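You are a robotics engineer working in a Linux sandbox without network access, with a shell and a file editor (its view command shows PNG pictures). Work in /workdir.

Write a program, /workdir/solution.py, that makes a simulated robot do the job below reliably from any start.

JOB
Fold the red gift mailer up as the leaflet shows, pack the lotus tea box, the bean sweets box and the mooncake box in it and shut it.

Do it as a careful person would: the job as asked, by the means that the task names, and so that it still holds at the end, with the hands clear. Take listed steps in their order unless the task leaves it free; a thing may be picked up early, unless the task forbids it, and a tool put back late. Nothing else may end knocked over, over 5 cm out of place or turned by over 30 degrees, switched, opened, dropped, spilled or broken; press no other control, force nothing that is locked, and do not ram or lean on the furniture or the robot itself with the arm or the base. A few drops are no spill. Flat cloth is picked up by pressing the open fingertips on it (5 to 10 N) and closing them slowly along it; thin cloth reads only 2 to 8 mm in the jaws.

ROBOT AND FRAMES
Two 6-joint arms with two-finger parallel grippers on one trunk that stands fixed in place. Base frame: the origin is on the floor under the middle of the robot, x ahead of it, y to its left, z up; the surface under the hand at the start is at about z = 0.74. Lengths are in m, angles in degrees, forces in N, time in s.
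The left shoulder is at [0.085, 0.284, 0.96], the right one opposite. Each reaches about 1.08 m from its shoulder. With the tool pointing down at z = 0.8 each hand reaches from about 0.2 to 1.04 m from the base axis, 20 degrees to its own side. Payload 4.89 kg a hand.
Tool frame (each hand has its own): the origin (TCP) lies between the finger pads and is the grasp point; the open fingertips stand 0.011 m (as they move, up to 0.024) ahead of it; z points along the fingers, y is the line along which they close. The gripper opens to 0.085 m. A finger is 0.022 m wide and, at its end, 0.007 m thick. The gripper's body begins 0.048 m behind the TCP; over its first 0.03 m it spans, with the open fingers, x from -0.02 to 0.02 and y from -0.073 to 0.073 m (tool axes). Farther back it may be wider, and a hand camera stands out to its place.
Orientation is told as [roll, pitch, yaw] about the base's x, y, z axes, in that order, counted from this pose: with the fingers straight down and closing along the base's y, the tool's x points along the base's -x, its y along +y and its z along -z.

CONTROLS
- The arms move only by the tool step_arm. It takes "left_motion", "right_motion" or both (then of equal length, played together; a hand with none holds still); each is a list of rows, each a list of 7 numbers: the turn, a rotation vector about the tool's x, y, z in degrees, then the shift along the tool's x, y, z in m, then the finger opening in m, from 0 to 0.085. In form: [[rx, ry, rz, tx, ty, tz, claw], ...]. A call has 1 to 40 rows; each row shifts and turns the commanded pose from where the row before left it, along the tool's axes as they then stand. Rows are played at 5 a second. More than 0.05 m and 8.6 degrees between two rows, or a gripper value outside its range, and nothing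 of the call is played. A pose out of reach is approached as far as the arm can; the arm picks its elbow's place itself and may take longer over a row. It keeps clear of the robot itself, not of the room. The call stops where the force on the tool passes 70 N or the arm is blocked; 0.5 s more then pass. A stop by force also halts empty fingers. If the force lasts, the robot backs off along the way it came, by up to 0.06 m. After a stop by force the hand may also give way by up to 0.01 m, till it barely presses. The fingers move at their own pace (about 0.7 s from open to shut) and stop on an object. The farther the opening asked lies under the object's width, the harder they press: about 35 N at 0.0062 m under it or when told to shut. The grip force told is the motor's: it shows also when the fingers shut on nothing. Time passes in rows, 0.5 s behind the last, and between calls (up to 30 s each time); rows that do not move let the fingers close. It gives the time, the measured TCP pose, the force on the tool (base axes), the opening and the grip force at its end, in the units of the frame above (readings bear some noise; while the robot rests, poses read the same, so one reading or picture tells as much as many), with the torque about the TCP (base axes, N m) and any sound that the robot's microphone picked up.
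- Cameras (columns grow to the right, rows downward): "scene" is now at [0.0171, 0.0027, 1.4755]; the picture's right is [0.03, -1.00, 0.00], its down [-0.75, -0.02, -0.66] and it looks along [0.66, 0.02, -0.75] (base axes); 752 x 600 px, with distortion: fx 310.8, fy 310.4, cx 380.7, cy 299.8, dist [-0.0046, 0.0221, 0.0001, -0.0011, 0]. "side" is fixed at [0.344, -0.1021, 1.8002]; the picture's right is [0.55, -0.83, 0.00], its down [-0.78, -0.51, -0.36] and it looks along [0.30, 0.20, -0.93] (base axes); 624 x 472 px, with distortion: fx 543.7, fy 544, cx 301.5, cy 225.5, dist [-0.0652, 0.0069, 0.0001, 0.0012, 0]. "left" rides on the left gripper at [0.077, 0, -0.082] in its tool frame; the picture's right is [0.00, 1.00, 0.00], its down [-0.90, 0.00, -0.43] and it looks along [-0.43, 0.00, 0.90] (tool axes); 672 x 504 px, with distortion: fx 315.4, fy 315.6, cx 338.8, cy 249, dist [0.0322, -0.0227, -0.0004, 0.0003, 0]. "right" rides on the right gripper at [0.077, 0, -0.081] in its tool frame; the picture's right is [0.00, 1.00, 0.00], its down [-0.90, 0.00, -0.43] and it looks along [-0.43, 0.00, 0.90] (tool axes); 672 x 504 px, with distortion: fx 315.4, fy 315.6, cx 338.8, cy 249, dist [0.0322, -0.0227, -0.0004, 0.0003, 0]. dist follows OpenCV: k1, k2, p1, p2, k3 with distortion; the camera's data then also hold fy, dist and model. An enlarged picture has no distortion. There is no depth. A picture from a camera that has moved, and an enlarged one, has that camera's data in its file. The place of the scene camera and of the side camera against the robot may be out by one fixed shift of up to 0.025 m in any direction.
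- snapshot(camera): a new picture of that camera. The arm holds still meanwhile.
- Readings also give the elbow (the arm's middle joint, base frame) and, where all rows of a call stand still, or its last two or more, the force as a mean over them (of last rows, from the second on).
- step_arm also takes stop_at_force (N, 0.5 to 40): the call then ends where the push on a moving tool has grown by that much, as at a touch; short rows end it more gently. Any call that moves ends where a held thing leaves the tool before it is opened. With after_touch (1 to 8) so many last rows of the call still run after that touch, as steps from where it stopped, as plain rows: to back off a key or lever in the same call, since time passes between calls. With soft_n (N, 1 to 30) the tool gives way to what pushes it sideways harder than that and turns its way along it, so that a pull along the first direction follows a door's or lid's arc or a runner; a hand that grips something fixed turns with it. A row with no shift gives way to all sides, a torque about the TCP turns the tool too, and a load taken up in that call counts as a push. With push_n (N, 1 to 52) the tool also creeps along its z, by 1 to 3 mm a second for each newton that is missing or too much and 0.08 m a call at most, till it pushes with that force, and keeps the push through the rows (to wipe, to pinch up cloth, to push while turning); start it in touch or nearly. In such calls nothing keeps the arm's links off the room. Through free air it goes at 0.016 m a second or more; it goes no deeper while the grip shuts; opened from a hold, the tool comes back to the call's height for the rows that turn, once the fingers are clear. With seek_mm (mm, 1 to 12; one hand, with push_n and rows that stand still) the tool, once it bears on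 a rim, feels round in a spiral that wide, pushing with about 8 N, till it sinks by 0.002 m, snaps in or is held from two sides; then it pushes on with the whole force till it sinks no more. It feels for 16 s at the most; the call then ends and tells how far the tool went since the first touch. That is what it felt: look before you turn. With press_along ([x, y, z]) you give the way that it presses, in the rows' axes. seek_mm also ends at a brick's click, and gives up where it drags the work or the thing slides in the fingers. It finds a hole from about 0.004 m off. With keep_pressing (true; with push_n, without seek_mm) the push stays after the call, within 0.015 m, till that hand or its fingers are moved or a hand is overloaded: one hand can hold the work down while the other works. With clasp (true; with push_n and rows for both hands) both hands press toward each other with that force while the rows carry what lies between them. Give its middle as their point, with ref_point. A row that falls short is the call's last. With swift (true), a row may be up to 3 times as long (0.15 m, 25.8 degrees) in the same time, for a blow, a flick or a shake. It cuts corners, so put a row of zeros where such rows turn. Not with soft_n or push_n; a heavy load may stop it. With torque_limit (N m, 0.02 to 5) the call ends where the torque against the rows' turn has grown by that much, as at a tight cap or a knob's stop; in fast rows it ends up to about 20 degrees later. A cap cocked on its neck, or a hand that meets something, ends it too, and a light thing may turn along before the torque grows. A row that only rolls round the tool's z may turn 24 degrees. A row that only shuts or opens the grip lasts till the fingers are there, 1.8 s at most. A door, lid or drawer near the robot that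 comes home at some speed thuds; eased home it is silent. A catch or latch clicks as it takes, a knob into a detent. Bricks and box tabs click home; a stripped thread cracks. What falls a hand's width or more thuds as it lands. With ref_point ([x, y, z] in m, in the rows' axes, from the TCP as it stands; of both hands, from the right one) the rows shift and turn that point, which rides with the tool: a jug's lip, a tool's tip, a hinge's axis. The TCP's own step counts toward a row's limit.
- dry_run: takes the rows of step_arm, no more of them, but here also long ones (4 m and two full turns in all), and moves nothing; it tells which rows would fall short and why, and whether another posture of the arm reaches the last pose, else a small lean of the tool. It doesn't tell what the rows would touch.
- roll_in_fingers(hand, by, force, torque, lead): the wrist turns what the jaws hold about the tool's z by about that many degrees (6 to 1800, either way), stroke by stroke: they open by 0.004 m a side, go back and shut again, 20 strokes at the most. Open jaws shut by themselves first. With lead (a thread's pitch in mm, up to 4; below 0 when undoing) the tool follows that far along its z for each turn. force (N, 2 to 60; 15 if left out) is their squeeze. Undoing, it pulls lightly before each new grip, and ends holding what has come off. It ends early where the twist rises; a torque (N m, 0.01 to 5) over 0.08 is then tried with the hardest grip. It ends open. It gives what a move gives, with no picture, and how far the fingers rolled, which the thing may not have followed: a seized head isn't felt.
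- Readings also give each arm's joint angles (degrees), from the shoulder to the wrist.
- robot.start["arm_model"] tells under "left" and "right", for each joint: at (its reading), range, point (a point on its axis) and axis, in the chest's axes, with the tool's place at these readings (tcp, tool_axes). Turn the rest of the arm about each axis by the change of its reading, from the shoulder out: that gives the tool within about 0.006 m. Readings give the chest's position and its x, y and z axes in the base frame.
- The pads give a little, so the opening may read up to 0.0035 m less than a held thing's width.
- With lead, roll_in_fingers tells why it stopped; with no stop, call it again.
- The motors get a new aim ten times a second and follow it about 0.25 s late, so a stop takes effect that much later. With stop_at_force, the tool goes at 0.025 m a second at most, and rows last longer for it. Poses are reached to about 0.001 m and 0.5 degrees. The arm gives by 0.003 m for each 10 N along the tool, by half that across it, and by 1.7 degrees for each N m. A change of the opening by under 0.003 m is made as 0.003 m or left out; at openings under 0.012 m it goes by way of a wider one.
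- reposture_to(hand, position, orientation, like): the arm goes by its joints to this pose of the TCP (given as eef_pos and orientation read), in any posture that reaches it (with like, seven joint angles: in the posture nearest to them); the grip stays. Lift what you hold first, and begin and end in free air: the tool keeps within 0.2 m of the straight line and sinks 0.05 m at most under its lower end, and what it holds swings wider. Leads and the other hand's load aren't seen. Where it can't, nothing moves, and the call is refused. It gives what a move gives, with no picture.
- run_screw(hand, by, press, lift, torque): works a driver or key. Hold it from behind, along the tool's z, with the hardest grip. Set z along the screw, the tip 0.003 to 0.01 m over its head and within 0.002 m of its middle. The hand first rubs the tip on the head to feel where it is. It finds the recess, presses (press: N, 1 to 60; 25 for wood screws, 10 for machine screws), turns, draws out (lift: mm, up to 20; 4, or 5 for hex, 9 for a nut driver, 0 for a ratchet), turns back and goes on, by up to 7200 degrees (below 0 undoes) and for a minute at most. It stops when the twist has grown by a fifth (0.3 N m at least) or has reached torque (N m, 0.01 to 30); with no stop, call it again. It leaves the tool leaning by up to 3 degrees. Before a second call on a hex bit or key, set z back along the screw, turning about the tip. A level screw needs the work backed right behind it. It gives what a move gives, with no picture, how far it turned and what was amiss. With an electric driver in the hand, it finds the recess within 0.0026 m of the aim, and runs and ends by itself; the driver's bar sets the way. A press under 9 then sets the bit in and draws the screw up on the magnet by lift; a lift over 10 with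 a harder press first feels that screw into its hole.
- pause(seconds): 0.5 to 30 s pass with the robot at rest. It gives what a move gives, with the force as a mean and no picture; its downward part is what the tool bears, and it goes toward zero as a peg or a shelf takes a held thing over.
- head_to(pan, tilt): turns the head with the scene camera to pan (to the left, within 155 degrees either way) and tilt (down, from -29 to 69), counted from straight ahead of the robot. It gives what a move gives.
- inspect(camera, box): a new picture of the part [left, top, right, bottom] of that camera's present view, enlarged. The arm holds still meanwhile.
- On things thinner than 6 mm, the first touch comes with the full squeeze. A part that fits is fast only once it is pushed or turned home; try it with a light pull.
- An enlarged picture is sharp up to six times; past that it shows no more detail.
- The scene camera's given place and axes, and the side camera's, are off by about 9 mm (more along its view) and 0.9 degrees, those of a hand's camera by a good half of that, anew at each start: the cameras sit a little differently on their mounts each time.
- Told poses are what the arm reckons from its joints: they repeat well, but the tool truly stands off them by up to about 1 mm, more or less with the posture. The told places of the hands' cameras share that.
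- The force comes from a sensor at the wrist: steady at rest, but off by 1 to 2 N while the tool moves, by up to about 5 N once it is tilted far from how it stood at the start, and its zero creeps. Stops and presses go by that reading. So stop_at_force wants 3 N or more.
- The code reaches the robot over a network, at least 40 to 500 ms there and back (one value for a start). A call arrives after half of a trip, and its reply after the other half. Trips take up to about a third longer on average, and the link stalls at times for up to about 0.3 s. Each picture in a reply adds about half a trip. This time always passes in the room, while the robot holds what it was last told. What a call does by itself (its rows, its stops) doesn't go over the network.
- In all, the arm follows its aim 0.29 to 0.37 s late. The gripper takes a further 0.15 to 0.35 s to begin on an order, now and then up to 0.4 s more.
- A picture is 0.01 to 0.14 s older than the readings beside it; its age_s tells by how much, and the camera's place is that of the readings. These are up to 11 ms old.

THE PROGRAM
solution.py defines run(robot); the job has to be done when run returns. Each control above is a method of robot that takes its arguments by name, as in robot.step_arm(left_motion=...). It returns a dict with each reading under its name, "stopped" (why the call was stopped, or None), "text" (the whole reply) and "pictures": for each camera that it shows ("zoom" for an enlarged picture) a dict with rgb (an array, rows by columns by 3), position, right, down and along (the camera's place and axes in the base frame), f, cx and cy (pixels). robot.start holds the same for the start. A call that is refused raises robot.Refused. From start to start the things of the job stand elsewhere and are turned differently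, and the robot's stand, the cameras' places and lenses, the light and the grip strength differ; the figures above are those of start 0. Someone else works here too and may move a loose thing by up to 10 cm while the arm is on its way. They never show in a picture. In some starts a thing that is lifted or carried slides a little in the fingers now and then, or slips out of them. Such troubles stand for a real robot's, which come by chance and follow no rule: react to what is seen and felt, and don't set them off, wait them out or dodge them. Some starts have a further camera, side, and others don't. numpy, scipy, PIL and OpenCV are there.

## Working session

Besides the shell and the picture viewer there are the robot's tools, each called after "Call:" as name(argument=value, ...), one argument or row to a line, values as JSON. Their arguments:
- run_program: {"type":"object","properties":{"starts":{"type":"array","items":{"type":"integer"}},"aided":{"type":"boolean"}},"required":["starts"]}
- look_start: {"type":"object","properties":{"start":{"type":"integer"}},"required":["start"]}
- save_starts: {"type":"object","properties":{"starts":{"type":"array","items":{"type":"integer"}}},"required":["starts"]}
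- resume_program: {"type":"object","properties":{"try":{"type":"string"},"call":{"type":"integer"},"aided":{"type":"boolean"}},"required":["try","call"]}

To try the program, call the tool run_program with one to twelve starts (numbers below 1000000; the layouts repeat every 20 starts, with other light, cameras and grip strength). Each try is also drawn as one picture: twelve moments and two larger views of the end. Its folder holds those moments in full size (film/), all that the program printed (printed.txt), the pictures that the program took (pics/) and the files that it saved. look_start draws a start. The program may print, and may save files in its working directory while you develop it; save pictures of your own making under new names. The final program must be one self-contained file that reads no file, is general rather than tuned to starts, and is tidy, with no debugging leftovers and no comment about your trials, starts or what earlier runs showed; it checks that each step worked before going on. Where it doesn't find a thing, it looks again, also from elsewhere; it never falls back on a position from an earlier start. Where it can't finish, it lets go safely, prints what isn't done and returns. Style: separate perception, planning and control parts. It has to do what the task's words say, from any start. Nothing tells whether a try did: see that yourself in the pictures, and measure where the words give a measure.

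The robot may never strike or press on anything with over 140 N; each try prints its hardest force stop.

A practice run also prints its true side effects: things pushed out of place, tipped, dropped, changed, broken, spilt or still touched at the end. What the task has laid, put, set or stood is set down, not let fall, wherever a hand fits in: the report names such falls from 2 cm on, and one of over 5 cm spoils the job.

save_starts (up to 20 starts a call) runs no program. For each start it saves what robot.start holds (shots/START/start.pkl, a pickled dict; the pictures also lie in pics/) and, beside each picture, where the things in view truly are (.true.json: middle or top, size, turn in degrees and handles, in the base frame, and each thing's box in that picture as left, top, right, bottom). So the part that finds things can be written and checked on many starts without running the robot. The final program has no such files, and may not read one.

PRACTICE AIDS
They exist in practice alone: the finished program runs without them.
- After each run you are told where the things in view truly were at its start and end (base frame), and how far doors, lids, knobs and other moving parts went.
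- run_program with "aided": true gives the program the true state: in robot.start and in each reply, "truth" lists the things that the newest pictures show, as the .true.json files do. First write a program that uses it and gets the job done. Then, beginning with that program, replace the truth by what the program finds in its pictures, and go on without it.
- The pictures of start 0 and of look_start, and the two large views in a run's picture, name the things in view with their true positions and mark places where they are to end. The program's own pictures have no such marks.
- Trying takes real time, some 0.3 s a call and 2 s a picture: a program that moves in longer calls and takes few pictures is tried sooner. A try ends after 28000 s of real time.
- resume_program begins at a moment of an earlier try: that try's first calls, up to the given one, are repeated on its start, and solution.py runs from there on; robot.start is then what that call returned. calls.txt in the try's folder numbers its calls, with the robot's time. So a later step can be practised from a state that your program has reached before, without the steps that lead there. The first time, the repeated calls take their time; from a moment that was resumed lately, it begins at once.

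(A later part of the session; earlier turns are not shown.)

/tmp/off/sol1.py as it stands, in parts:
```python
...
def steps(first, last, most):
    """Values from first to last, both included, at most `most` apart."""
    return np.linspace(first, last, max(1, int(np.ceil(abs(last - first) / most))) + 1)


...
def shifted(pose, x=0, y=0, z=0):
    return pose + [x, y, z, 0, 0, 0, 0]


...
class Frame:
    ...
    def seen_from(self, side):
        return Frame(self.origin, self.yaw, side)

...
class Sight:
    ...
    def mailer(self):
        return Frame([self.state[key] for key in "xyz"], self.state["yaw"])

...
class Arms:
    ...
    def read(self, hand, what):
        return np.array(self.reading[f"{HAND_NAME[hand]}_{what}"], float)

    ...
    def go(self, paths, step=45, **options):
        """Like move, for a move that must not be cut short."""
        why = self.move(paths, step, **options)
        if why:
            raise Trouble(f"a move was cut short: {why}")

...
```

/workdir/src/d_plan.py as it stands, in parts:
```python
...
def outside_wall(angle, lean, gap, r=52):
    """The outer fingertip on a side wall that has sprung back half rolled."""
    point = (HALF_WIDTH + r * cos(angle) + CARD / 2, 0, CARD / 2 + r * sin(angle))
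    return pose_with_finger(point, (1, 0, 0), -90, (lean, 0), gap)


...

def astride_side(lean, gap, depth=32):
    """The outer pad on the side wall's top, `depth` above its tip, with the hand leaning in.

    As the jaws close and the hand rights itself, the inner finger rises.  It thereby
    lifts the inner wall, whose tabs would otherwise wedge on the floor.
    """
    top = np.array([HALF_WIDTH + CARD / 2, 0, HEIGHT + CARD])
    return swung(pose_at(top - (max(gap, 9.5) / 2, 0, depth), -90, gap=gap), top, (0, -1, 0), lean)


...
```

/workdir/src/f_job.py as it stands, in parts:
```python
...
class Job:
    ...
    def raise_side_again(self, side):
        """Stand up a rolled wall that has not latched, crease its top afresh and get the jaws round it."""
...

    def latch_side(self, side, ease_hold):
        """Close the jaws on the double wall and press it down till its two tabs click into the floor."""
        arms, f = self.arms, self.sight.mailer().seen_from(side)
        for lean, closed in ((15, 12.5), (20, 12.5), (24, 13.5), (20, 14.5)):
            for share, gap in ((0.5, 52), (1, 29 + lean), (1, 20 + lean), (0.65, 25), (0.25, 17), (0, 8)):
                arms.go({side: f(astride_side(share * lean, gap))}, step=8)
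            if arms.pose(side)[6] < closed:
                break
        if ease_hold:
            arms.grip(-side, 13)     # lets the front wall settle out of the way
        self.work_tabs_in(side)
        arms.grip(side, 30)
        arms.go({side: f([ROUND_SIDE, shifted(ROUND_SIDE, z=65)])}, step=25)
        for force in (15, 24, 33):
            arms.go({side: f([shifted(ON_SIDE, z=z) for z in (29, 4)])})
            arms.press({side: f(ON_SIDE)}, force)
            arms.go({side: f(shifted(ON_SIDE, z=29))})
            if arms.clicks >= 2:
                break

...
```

```bash
cd /workdir; cat dev/x_dev.py dev/x7.py dev/build.py; echo ------; cat /tmp/a10.py; echo -----; cat /tmp/a11.py; echo ----; cat /tmp/r3.py; echo; diff /tmp/src_bak6/f_job.py src/f_job.py; diff /tmp/src_bak6/d_plan.py src/d_plan.py
```

```text
# ---- development only
import os, builtins, time, pickle
try: SID=int(os.getcwd().split('start')[-1].split('_')[0])
except Exception: SID=0
_log=open('log.txt','w'); _full=open('full.txt','w')
def print(*a,**k): builtins.print(*a,file=_log,flush=True); builtins.print(*a,file=_full,flush=True)
ab=lambda k:''.join(w[0] for w in k.split()) if ' ' in k else k
class Spy:
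    def __init__(s,robot):
        s.r=robot; s.sim=type(robot).__name__ in('Sim','Kin'); s.old={}; s.old2={}; s.start=robot.start; s.Refused=robot.Refused; s.T={}; s.n=0; s.notes=[]; s.all=[]; s.last=robot.start; s.note(robot.start); s.job=None; s.pics=[]; s.fmax=0
    def note(s,r):
        for t in r.get('truth') or []: s.T[t['name'].replace('red gift mailer ','')]=t
        s.seen=[t['name'].replace('red gift mailer ','') for t in r.get('truth') or []]
        if 'left_eef_pos' in r:
            s.last=r
            if s.n:
                s.notes=[l[:200] for l in r['text'].split('\n') if not l.startswith(('t:','left_','right_','chest','head pan')) and 'joints allow' not in l and 'picture' not in l]; s.all+=s.notes
                s.fmax=max(s.fmax,*[np.linalg.norm(r[h+'_wrist_force']) for h in('left','right')])
        return r
    def __getattr__(s,k):
        f=getattr(s.r,k)
        def g(**a):
            s.n+=1; r=s.note(f(**a))
            if k=='snapshot': s.pics=(s.pics+[(a['camera'],r['pictures'].get(a['camera']))])[-2:]
            if k in('step_arm','pause') and s.job: builtins.print(s.line(),*s.notes,file=_full,flush=True)
            return r
        return g
    def frame(s):
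        m=s.T.get('red gift mailer'); return Frame((m['centre'][0]*1000,m['centre'][1]*1000,740),m['yaw']) if m else s.job.sight.mailer()
    def angles(s): return {k:t['now'] for k,t in s.T.items() if 'now' in t}
    def changed(s,old):
        ch={k:round(v) for k,v in s.angles().items() if abs(v-old.get(k,0))>1.5}; old.update(ch); return ' '.join(f'{ab(k)}{v}' for k,v in ch.items())
    def where(s):
        F=s.frame(); m=s.T.get('red gift mailer',{}); return f"@{F.origin[0]:.0f},{F.origin[1]:.0f},{F.yaw:.0f}"+(f" tilt{m['tilt']:.0f}" if m.get('tilt') else '')
    def line(s):
        F=s.frame(); o=[]; a=s.job.arms; keep=a.reading; a.reading=s.last
        for h in (LEFT,RIGHT):
            t=F.local(a.pose(h)[:3])
            if t[2]<160 or np.hypot(*t[:2])<150: o.append(f"{'LR'[h>0]} {t[0]:.0f},{t[1]:.0f},{t[2]:.1f} F"+','.join(f'{x:.0f}' for x in a.force(h)@F.axes)+(f" w{a.pose(h)[6]:.0f}" if a.pose(h)[6]>1.5 else ''))
        a.reading=keep; return f"#{s.n} t{s.last['t']:.0f} "+' | '.join(o)+' '+s.where()+' '+s.changed(s.old)
    def box(s,name):
        t=s.T[name]; return Box(t['centre'][0]*1000,t['centre'][1]*1000,740,t['yaw'],BOX_SIZE[name])
    def boxes(s):
        F=s.frame(); return ' '.join(f"{n[0]}:{F.local(s.box(n).origin)[0]:.0f},{F.local(s.box(n).origin)[1]:.0f},{s.T[n]['centre'][2]*1000-740:.0f},{wrap(s.box(n).yaw-F.yaw,90):.0f}" for n in BOX_SIZE if n in s.T)
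class TruthSight(Sight):
    def sync(s):
        F=s.robot.frame(); s.state.update(s.robot.angles(),x=F.origin[0],y=F.origin[1],yaw=F.yaw); s.table=Frame((s.robot.r.edge*1000,0,740),-90); return True
    def picture(s,camera): s.robot.snapshot(camera=camera)
    def glance(s): return s.sync()
    def calibrate(s,p): return s.sync()
    def look(s,e): s.robot.snapshot(camera='left'); return s.sync()
    def find_box(s,name,p):
        b=s.boxes[name]=s.robot.box(name); b.origin[2]+=CARD*s.inside(b); return b
    def packed_box(s,name,p):
        b=s.find_box(name,p); b=s.boxes[name]=b if s.inside(b) else None; return b
SUP=[0]; _fm=fit_mailer
def fit_mailer(*a):
    SUP[0]=_fm(*a); return SUP[0]
def devjob(robot):
    global bare
    s=Spy(robot); J=s.job=Job(s); V=J.sight
    if s.sim: V=J.sight=TruthSight(s); bare=lambda *a:True
    else:
        look,fb,cal=V.look,V.find_box,V.calibrate
        def dump(tag,**k): pickle.dump(dict(pics=dict(s.pics),truth=dict(s.T),seen=s.seen,mounts=V.mounts,**k),open(f'{tag}_{s.n:03d}.pkl','wb'))
        def lk(e):
            st=dict(V.state); fx=set(V.fixed); r=look(e); dump('look',state=st,fixed=fx,expected=e); F=s.frame(); A=s.angles(); er=(V.mailer().origin-F.origin)[:2]; ey=wrap(V.state['yaw']-F.yaw)
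            bad=[k for k in PANELS if k in s.seen and k not in V.fixed and abs(V.state[k]-A[k])>4]
            t=f"  look {r} {SUP[0]:.2f} {er.round(1)} {ey:.1f} "+' '.join(f"{ab(k)}{V.state[k]:.0f}"+(f"({A[k]:.0f})" if k in s.seen else '') for k in dict.fromkeys([*e,*bad]))
            print(t) if not r or np.hypot(*er)>2.5 or abs(ey)>1.5 or bad or not s.T else builtins.print(t,file=_full); return r
        def fbx(n,p):
            b=fb(n,p); dump('box',name=n,state=dict(V.state)); er=(b.origin-s.box(n).origin)[:2] if b and n in s.T else None
            t=f'  box {n[:4]} '+(f'{b.origin.round()} {b.yaw:.0f} {b.size} err {er if er is None else er.round(1)}' if b else 'none')
            print(t) if not b or er is not None and np.hypot(*er)>4 else builtins.print(t,file=_full); return b
        pb=V.packed_box
        def pbx(n,p):
            b=pb(n,p); dump('box',name=n,state=dict(V.state)); er=(b.origin-s.box(n).origin)[:2] if b and n in s.T else None
            t=f'  packed {n[:4]} '+(f'{V.mailer().local(b.origin).round()} {b.size} err {er if er is None else er.round(1)}' if b else 'none')
            print(t) if not b or er is not None and np.hypot(*er)>4 else builtins.print(t,file=_full); return b
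        V.packed_box=pbx
        def cl(p):
            r=cal(p); print('  calib',r,(V.mailer().origin-s.frame().origin).round(1),'edge',V.table.origin[0].round(1),round(V.table.yaw,1)); return r
        V.look,V.find_box,V.calibrate=lk,fbx,cl
    def logged(what,f):
        def g():
            r='X'; builtins.print('--',what,file=_full)
            try: r=f(); return r
            finally:
                notes=dict.fromkeys(' '.join(s.all).split(' ')) if s.sim else dict.fromkeys(n[:110] for n in s.all if 'click' not in n)
                print(f"#{s.n} t{s.last['t']:.0f} {what.split(' the ')[1][:14]}: {r} F{s.fmax:.0f}",s.where(),s.changed(s.old2),s.boxes() if 'box' in what or 'shut' in what else '',*notes); s.all=[]; s.fmax=0
        return g
    J.to_do=[(w,logged(w,f)) for w,f in J.to_do]; return J
def run(robot):
    J=devjob(robot)
    try: tune(J); J.work()
    except (Trouble,robot.Refused) as e: print('STOP',e); J.let_go()
    print('left to do',len(J.to_do)); J.arms.wait(20); print('end',J.robot.angles().get('lid'),J.robot.angles().get('tuck flap'))
def tune(J): pass
def tune(J):
    global NEARLY_UPRIGHT
    mode={56:1,57:1,59:1,61:2,62:2,63:3,1:1,2:2,3:3}.get(SID,0); print('  calib mode',mode)
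    real=J.stand_walls_upright; n=[0]; keep=NEARLY_UPRIGHT.copy()
    def stand(hand,leans):
        global NEARLY_UPRIGHT
        n[0]+=1
        if n[0]==1 and mode in(1,2): NEARLY_UPRIGHT=np.array([(12.+SID%2*2,11.+SID%2*2),(1.5,3.)][mode-1])
        r=real(hand,leans); NEARLY_UPRIGHT=keep; return r
    J.stand_walls_upright=stand
    latch=J.latch_side; m=[0]
    def spoilt(side,ease_hold):
        if mode!=3 or side!=LEFT or m[0]: return latch(side,ease_hold)
        m[0]=1; f=J.sight.mailer().seen_from(side)
        J.arms.go({side:f([ROUND_SIDE,shifted(ROUND_SIDE,z=65)])},step=25)
    J.latch_side=spoilt
    if len(J.to_do)==15: J.to_do=J.to_do[:8]
import sys,glob
def source(extra=()):
    return ''.join(open(f).read() for f in sorted(glob.glob('/workdir/src/*.py')))+''.join(open('/workdir/dev/'+f).read() for f in extra)
if __name__=='__main__': open('/workdir/solution.py','w').write(source(sys.argv[1:]))
------
import sys; sys.path.insert(0,'/workdir/dev')
from st import *
G=load(('x_dev.py','x7.py'),full=len(sys.argv)>2); G['SID']=int(sys.argv[1]); S=restore('L15_6')
dj=G['devjob']
def d2(S):
    J=dj(S); todo=J.to_do; G['tune'](J); J.to_do=todo; return J
G['devjob']=d2; play(G,S,6,8)
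-----
import sys; sys.path.insert(0,'/workdir/dev')
from st import *
G=load(); globals().update({k:G[k] for k in 'pose_at shifted blend Frame HALF_DEPTH CARD FINGER_THICKNESS RIGHT opened'.split()}); sin,cos=G['sin'],G['cos']
def on(leans,d):
    h=59.4-max(d-27,0)*0.558
    y=HALF_DEPTH+h*sin(leans)-d*cos(leans); z=CARD/2+h*cos(leans)+d*sin(leans)
    return pose_at((94,(y[1]-y[0])/2,z.mean()),0,(0,0),max(y.sum()-14,0))
def old(J,f,leans,d,tg=(5.2,3.0),force=10):
    arms=J.arms; h=RIGHT; tg=np.array(tg)
    arms.go({h:f([shifted(on(leans,d),x=20,z=70),shifted(on(leans,d),z=8)])}); arms.press({h:f(on(leans,d))},force)
    depth=f(on(leans,d))[2]-arms.aim[h][2]
    for u in (.28,.55,.8,1): arms.go({h:f(shifted(on(blend(u,(0,leans),(1,tg)),d),z=-depth))},step=5)
def run(fn,n=10,mu=.7,**kw):
    out=[]
    for seed in range(n):
        rs=np.random.default_rng(seed); S=restore('L15_6',seed=seed); S.film=None
        for g in S.own:
            if '_pad' in S.m.geom(g).name: S.m.geom_friction[g,0]=mu
        for k,a in(('front wall',76.5),('back wall',76)):
            i=S.names.index(k); S.cr.rest[i]=np.radians(a+rs.normal()*.8); S.cr.peak[i]=S.cr.rest[i]/.635+np.radians(11.3)
        S.tick(1); S.start={**S.start,**S.read()}
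        J=G['devjob'](S); J.sight.sync(); st=J.sight.state; a0=np.array([st['front wall'],st['back wall']])
        st['x']+=rs.normal()*1.0; st['y']+=rs.normal()*1.0; st['z']+=rs.normal()*.8; st['yaw']+=rs.normal()*.5
        try:
            fn(J,J.sight.mailer(),np.array([14.7,17.]),**kw); A=J.robot.angles(); a1=(A['front wall'],A['back wall'])
            J.hold_far_side(RIGHT); J.arms.go({RIGHT:shifted(J.arms.aim[RIGHT],z=25)}); A=J.robot.angles(); out.append((*a0,*a1,A['front wall'],A['back wall']))
        except G['Trouble'] as e: print(e)
    o=np.array(out); print(fn.__name__,mu,kw,'start',o[:,:2].mean(0).round(1),'mean',o[:,4:].mean(0).round(1),'sd',o[:,4:].std(0).round(1),' '.join(f'{a:.0f}/{b:.0f}' for a,b in o[:,4:]),flush=True)
if __name__=='__main__':
    for a in sys.argv[1:]: eval(f'run({a})')
----
import re,sys,glob
for f in sorted(glob.glob(sys.argv[1]+'/full.txt')):
    A={}; step=None; out=[]
    for l in open(f):
        if l.startswith('--'):
            step=l; k='r' if 'right' in l else 'l'; row=None; ws=[]; n=None; clicked=False
        if not l.startswith('#'): continue
        body=l.split('@')[-1]; A.update({a:int(b) for a,b in re.findall(r' ([a-z]+)(-?\d+)(?= |$)',body)})
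        if step and 'roll' in step:
            H='R' if k=='r' else 'L'
            if row is None and A.get(k+'wt',0)>60: row=f"{k} {A['fw']}/{A['bw']}"
            m=re.search(H+r' -?(\d+),\S+,(\S+) F\S+,(\S+)(?: w(\d+))?',l)
            if m and m[4] and 50<=int(m[4])<=55 and float(m[2])<36: n=0
            elif n is not None and 'stopped' not in l:
                n+=1
                if n==5: ws.append(f"w{m[4]}({A[k+'wt']})"); n=None
            if 'click' in l and not re.search(r': (True|False|X) F',l): ws.append(f"click{m[3] if not m[4] else ''}")
            if re.search(r': (True|False|X) F',l): out.append(f"{row} {' '.join(ws)} end{A[k+'wt']}")
    print(f.split('_')[1][5:8].strip('/f'),' | '.join(out[:3]))

31a32
>             self.arms.clicks = 0
416a418,428
>     def pull_ears_down(self, hand, by):
>         """Draw the pinched ears down, which rights the front and the back wall by about a degree a millimetre."""
>         goal = self.arms.pose(hand)[2] - by
>         for _ in range(5):
>             missing = self.arms.pose(hand)[2] - goal
>             if missing < 0.5 or self.arms.force(hand)[2] > 35:
>                 break
>             self.arms.go({hand: shifted(self.arms.aim[hand], z=-missing)}, step=2)
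>         self.arms.adopt_measured(hand)
>         self.arms.go({hand: self.arms.aim[hand]})
> 
421,425c433,438
<         first_side = f"{HAND_NAME[-side]} inner wall" not in sight.fixed
<         if inner in sight.fixed:
<             leans = np.array([7, 8]) + np.array([1.8, 3.2]) * self.failures      # each go rights the walls more
<             away = self.stand_walls_upright(-side, leans) if first_side else self.hold_far_side(side)
<             self.raise_side_again(side, sprung=sight.angle(outer) < 80)
---
>         first_side = f"{HAND_NAME[-side]} outer wall" not in sight.fixed
>         if sight.angle(inner):
>             away = self.hold_far_side(side)
>             if first_side:
>                 self.pull_ears_down(-side, 9 if sight.angle(outer) < 75 else 3)
>             self.raise_side_again(side)
428c441
<                 self.stand_walls_upright(side, 90 - np.array([sight.angle("front wall"), sight.angle("back wall")]))
---
>                 self.stand_walls_upright(side, RESTING_LEANS)
431,432c444,445
<         sight.lock({top: 88, inner: 92, **dict.fromkeys(ears, 90)})
<         clicked = self.latch_side(side, ease_hold=not first_side)
---
>         sight.state.update({top: 88, inner: 92})
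>         self.latch_side(side, ease_hold=not first_side)
434,438c447,452
<         self.look({outer: 90, "front wall": 87, "back wall": 86})
<         if sight.angle(outer) < 80 or (not clicked and self.failures < 3):
<             return False
<         sight.lock({outer: 90})
<         return True
---
>         if arms.clicks:
>             sight.lock({outer: 90, top: 88, inner: 92, **dict.fromkeys(ears, 90)})
>             self.look({"front wall": 87, "back wall": 86})
>         else:
>             self.look({outer: 50, top: 45, inner: 70})
>         return arms.clicks > 0
455,463c469,484
<     def raise_side_again(self, side, sprung):
<         """Get the jaws round a rolled wall that has not latched, whether it has sprung back or still stands."""
<         f, start = self.sight.mailer().seen_from(side), outside_wall(35, 50, 85)
<         if not sprung:
<             return self.arms.go({side: f([shifted(ROUND_SIDE, z=80), ROUND_SIDE])}, step=25)
<         self.arms.go({side: f([shifted(start, x=60, z=80), shifted(start, x=45, z=10), start])})
<         self.arms.go({side: f([outside_wall(a, 50, 85) for a in steps(35, 90, 8)])})
<         for lean, gap in ((35, 70), (20, 58), (8, 54)):
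<             self.arms.go({side: f(outside_wall(90, lean, gap))}, step=10)
---
>     def raise_side_again(self, side):
>         """Stand up a rolled wall that has not latched, crease its top afresh and get the jaws round it."""
>         arms, f, start = self.arms, self.sight.mailer().seen_from(side), outside_wall(35, 50, 85)
>         arms.go({side: f([shifted(start, x=60, z=80), shifted(start, x=45, z=10), start])})
>         arms.go({side: f([outside_wall(a, 50, 85) for a in steps(35, 90, 8)])})
>         for pose in (outside_wall(90, 55, 68), outside_wall(90, 60, 50), on_wall_top(12)):
>             arms.go({side: f(pose)}, step=4)
>         arms.press({side: f(on_wall_top())}, 26)
>         arms.grip(-side, 15)
>         arms.press({side: f(on_wall_top())}, 26)
>         arms.go({-side: f(with_gap(pinching_far_side(), 15))})
>         arms.grip(-side, 0)
>         arms.wait(2)
>         arms.go({side: f(on_wall_top(12))}, step=10)
>         for lean, gap in ((50, 48), (35, 64), (20, 58), (8, 54)):
>             arms.go({side: f(outside_wall(90, lean, gap))}, step=10)
466,468c487,489
<         """Close the jaws on the double wall and press it down; tells whether its tabs clicked into the floor."""
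<         arms, f, clicks = self.arms, self.sight.mailer().seen_from(side), self.arms.clicks
<         for lean in (15, 20, 24, 20):
---
>         """Close the jaws on the double wall and press it down till its two tabs click into the floor."""
>         arms, f = self.arms, self.sight.mailer().seen_from(side)
>         for lean, closed in ((15, 12.5), (20, 12.5), (24, 13.5), (20, 14.5)):
471,475c492
<             closed = arms.pose(side)[6] < 12.5
<             if closed:
<                 if ease_hold:
<                     arms.grip(-side, 13)     # lets the front wall settle out of the way
<                 self.work_tabs_in(side)
---
>             if arms.pose(side)[6] < closed:
476a494,496
>         if ease_hold:
>             arms.grip(-side, 13)     # lets the front wall settle out of the way
>         self.work_tabs_in(side)
479c499
<         for force in (15, 24, 33) if closed else ():
---
>         for force in (15, 24, 33):
483c503
<             if arms.clicks >= clicks + 2:
---
>             if arms.clicks >= 2:
485d504
<         return arms.clicks > clicks
488c507
<         """Squeeze the double wall low down, which brings its tabs over their slots."""
---
>         """Squeeze the double wall lower and lower down, which brings its tabs over their slots."""
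490,500c509,511
< 
<         def squeeze(*stages):
<             for gap, depth in stages:
<                 arms.go({side: f([astride_side(0, gap, depth)] * 2)}, step=8)
< 
<         if self.failures:                    # first draw the inner wall down by the pads' friction
<             squeeze((4, 32))
<             arms.move({side: f(astride_side(0, 4, 52))}, step=3, stop_at_force=40)
<         else:
<             squeeze((14, 32))
<         squeeze((14, 46), (5, 46), (13, 47), (13, 54), (5, 54), (14, 55))
---
>         loose = max(arms.pose(side)[6] + 2.5, 14)
>         for gap, depth in ((loose, 32), (loose, 46), (5, 46), (13, 47), (13, 54), (5, 54), (14, 55)):
>             arms.move({side: f([astride_side(0, gap, depth)] * 2)}, step=8)
134a135
> RESTING_LEANS = np.array([14.7, 17.0])      # of the front and the back wall, once they have sprung back
137c138
< NEARLY_UPRIGHT = np.array([5.2, 3.0])
---
> NEARLY_UPRIGHT = np.array([7.6, 3.6])
141,144c142,146
<     """A fingertip on each ear's upper edge, with the front and the back wall leaning out by `leans`."""
<     y = HALF_DEPTH + 56.6 * sin(leans) - 32 * cos(leans)
<     z = CARD / 2 + 56.6 * cos(leans) + 32 * sin(leans)
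<     return pose_at((92, (y[1] - y[0]) / 2, z.mean()), 0, (0, 0), y.sum() - 2 * FINGER_THICKNESS)
---
>     """A fingertip low on each ear's sloping edge, with the front and the back wall leaning out by `leans`."""
>     along, up = 44, 49.9
>     y = HALF_DEPTH + up * sin(leans) - along * cos(leans)
>     z = CARD / 2 + up * cos(leans) + along * sin(leans)
>     return pose_at((94, (y[1] - y[0]) / 2, z.mean()), 0, (0, 0), y.sum() - 2 * FINGER_THICKNESS)
171a174,178
> 
> 
> def on_wall_top(rise=0):
>     """The upper pad on a side wall's top, while the lower fingertip keeps that wall upright."""
>     return pose_with_finger((HALF_WIDTH - 9.5, 0, HEIGHT + CARD - 1 + rise), (-1, 0, 0), -90, (65, 0), 27)
```

```bash
cd /workdir; cp -r src /tmp/src_bak7_notch; python3 - <<'E'
import re
p='src/f_job.py'; s=open(p).read()
a=s.index('    def raise_side_again'); b=s.index('    def latch_side')
s=s[:a]+'''    def raise_side_again(self, side):
        """Stand up a rolled wall that has not latched, and get the jaws round it."""
        arms, f, start = self.arms, self.sight.mailer().seen_from(side), outside_wall(35, 50, 85)
        arms.go({side: f([shifted(start, x=60, z=80), shifted(start, x=45, z=10), start])})
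        arms.go({side: f([outside_wall(a, 50, 85) for a in steps(35, 90, 8)])})
        for lean, gap in ((35, 70), (20, 58), (8, 54)):
            arms.go({side: f(outside_wall(90, lean, gap))}, step=10)

'''+s[b:]
open(p,'w').write(s)
p='src/d_plan.py'; s=open(p).read()
a=s.index('def on_wall_top'); b=s.index('def astride_side')
s=s[:a]+s[b:]
open(p,'w').write(s)
E
for i in 0 1 2 3; do (timeout 500 python3 /tmp/a10.py $i > /tmp/o$i.txt 2>&1 &) ; done; sleep 100; nproc; for i in 0 1 2 3; do echo == $i; cut -c1-220 /tmp/o$i.txt; done
```

```text
2
== 0
  calib mode 0
#49 t73 right wall ove: True F41 @590,-0,-90 fw85 bw85 rfe90 rbe90 row90 rwt90 riw90  NEAR rcpl/lid:5 rcpl/rlw:5 rdrv/lid:4 rdrv/rlw:3 rcpl/lid:4 rcpl/rlw:2 rdrv/lid:3 rdrv/rlw:2 rcpl/rlw:1 rcpl/lid:3 sound: click
#93 t135 left wall over: True F45 @578,0,-95 lfe90 lbe90 low90 lwt90 liw90  sound: click
== 1
  calib mode 1
#49 t73 right wall ove: False F47 @590,-1,-90 row50 rwt36 riw66  
#89 t128 right wall ove: False F46 @589,-1,-90 riw68  
#133 t187 right wall ove: False F46 @589,0,-91   
#176 t244 right wall ove: False F47 @589,-0,-91   
== 2
  calib mode 2
#49 t73 right wall ove: True F41 @590,-0,-90 fw85 bw85 rfe90 rbe90 row90 rwt90 riw90  NEAR rdrv/rlw:6 rcpl/lid:6 rcpl/rlw:5 rdrv/lid:4 rdrv/rlw:3 rcpl/lid:3 rcpl/rlw:2 TOUCH rcpl/rlw:0.6 rdrv/lid:3 rdrv/rlw:1 rcpl/rlw:0 
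#93 t135 left wall over: True F40 @584,-0,-94 lfe90 lbe90 low90 lwt90 liw90  sound: click
== 3
  calib mode 3
#49 t73 right wall ove: True F41 @590,-0,-90 fw85 bw85 rfe90 rbe90 row90 rwt90 riw90  NEAR rcpl/lid:5 rcpl/rlw:5 rdrv/lid:4 rdrv/rlw:3 rcpl/lid:4 rcpl/rlw:2 rdrv/lid:3 rdrv/rlw:2 rcpl/rlw:1 rcpl/lid:3 sound: click
#66 t103 left wall over: False F4 @590,-1,-90 low49 lwt47 liw16  
#104 t155 left wall over: True F49 @583,-0,-94 lfe90 lbe90 low90 lwt90 liw90  sound: click
```

```bash
cd /workdir; python3 dev/build.py x_dev.py x7.py; python3 -c "import ast;ast.parse(open('solution.py').read())"
```

```text
(no output)
```

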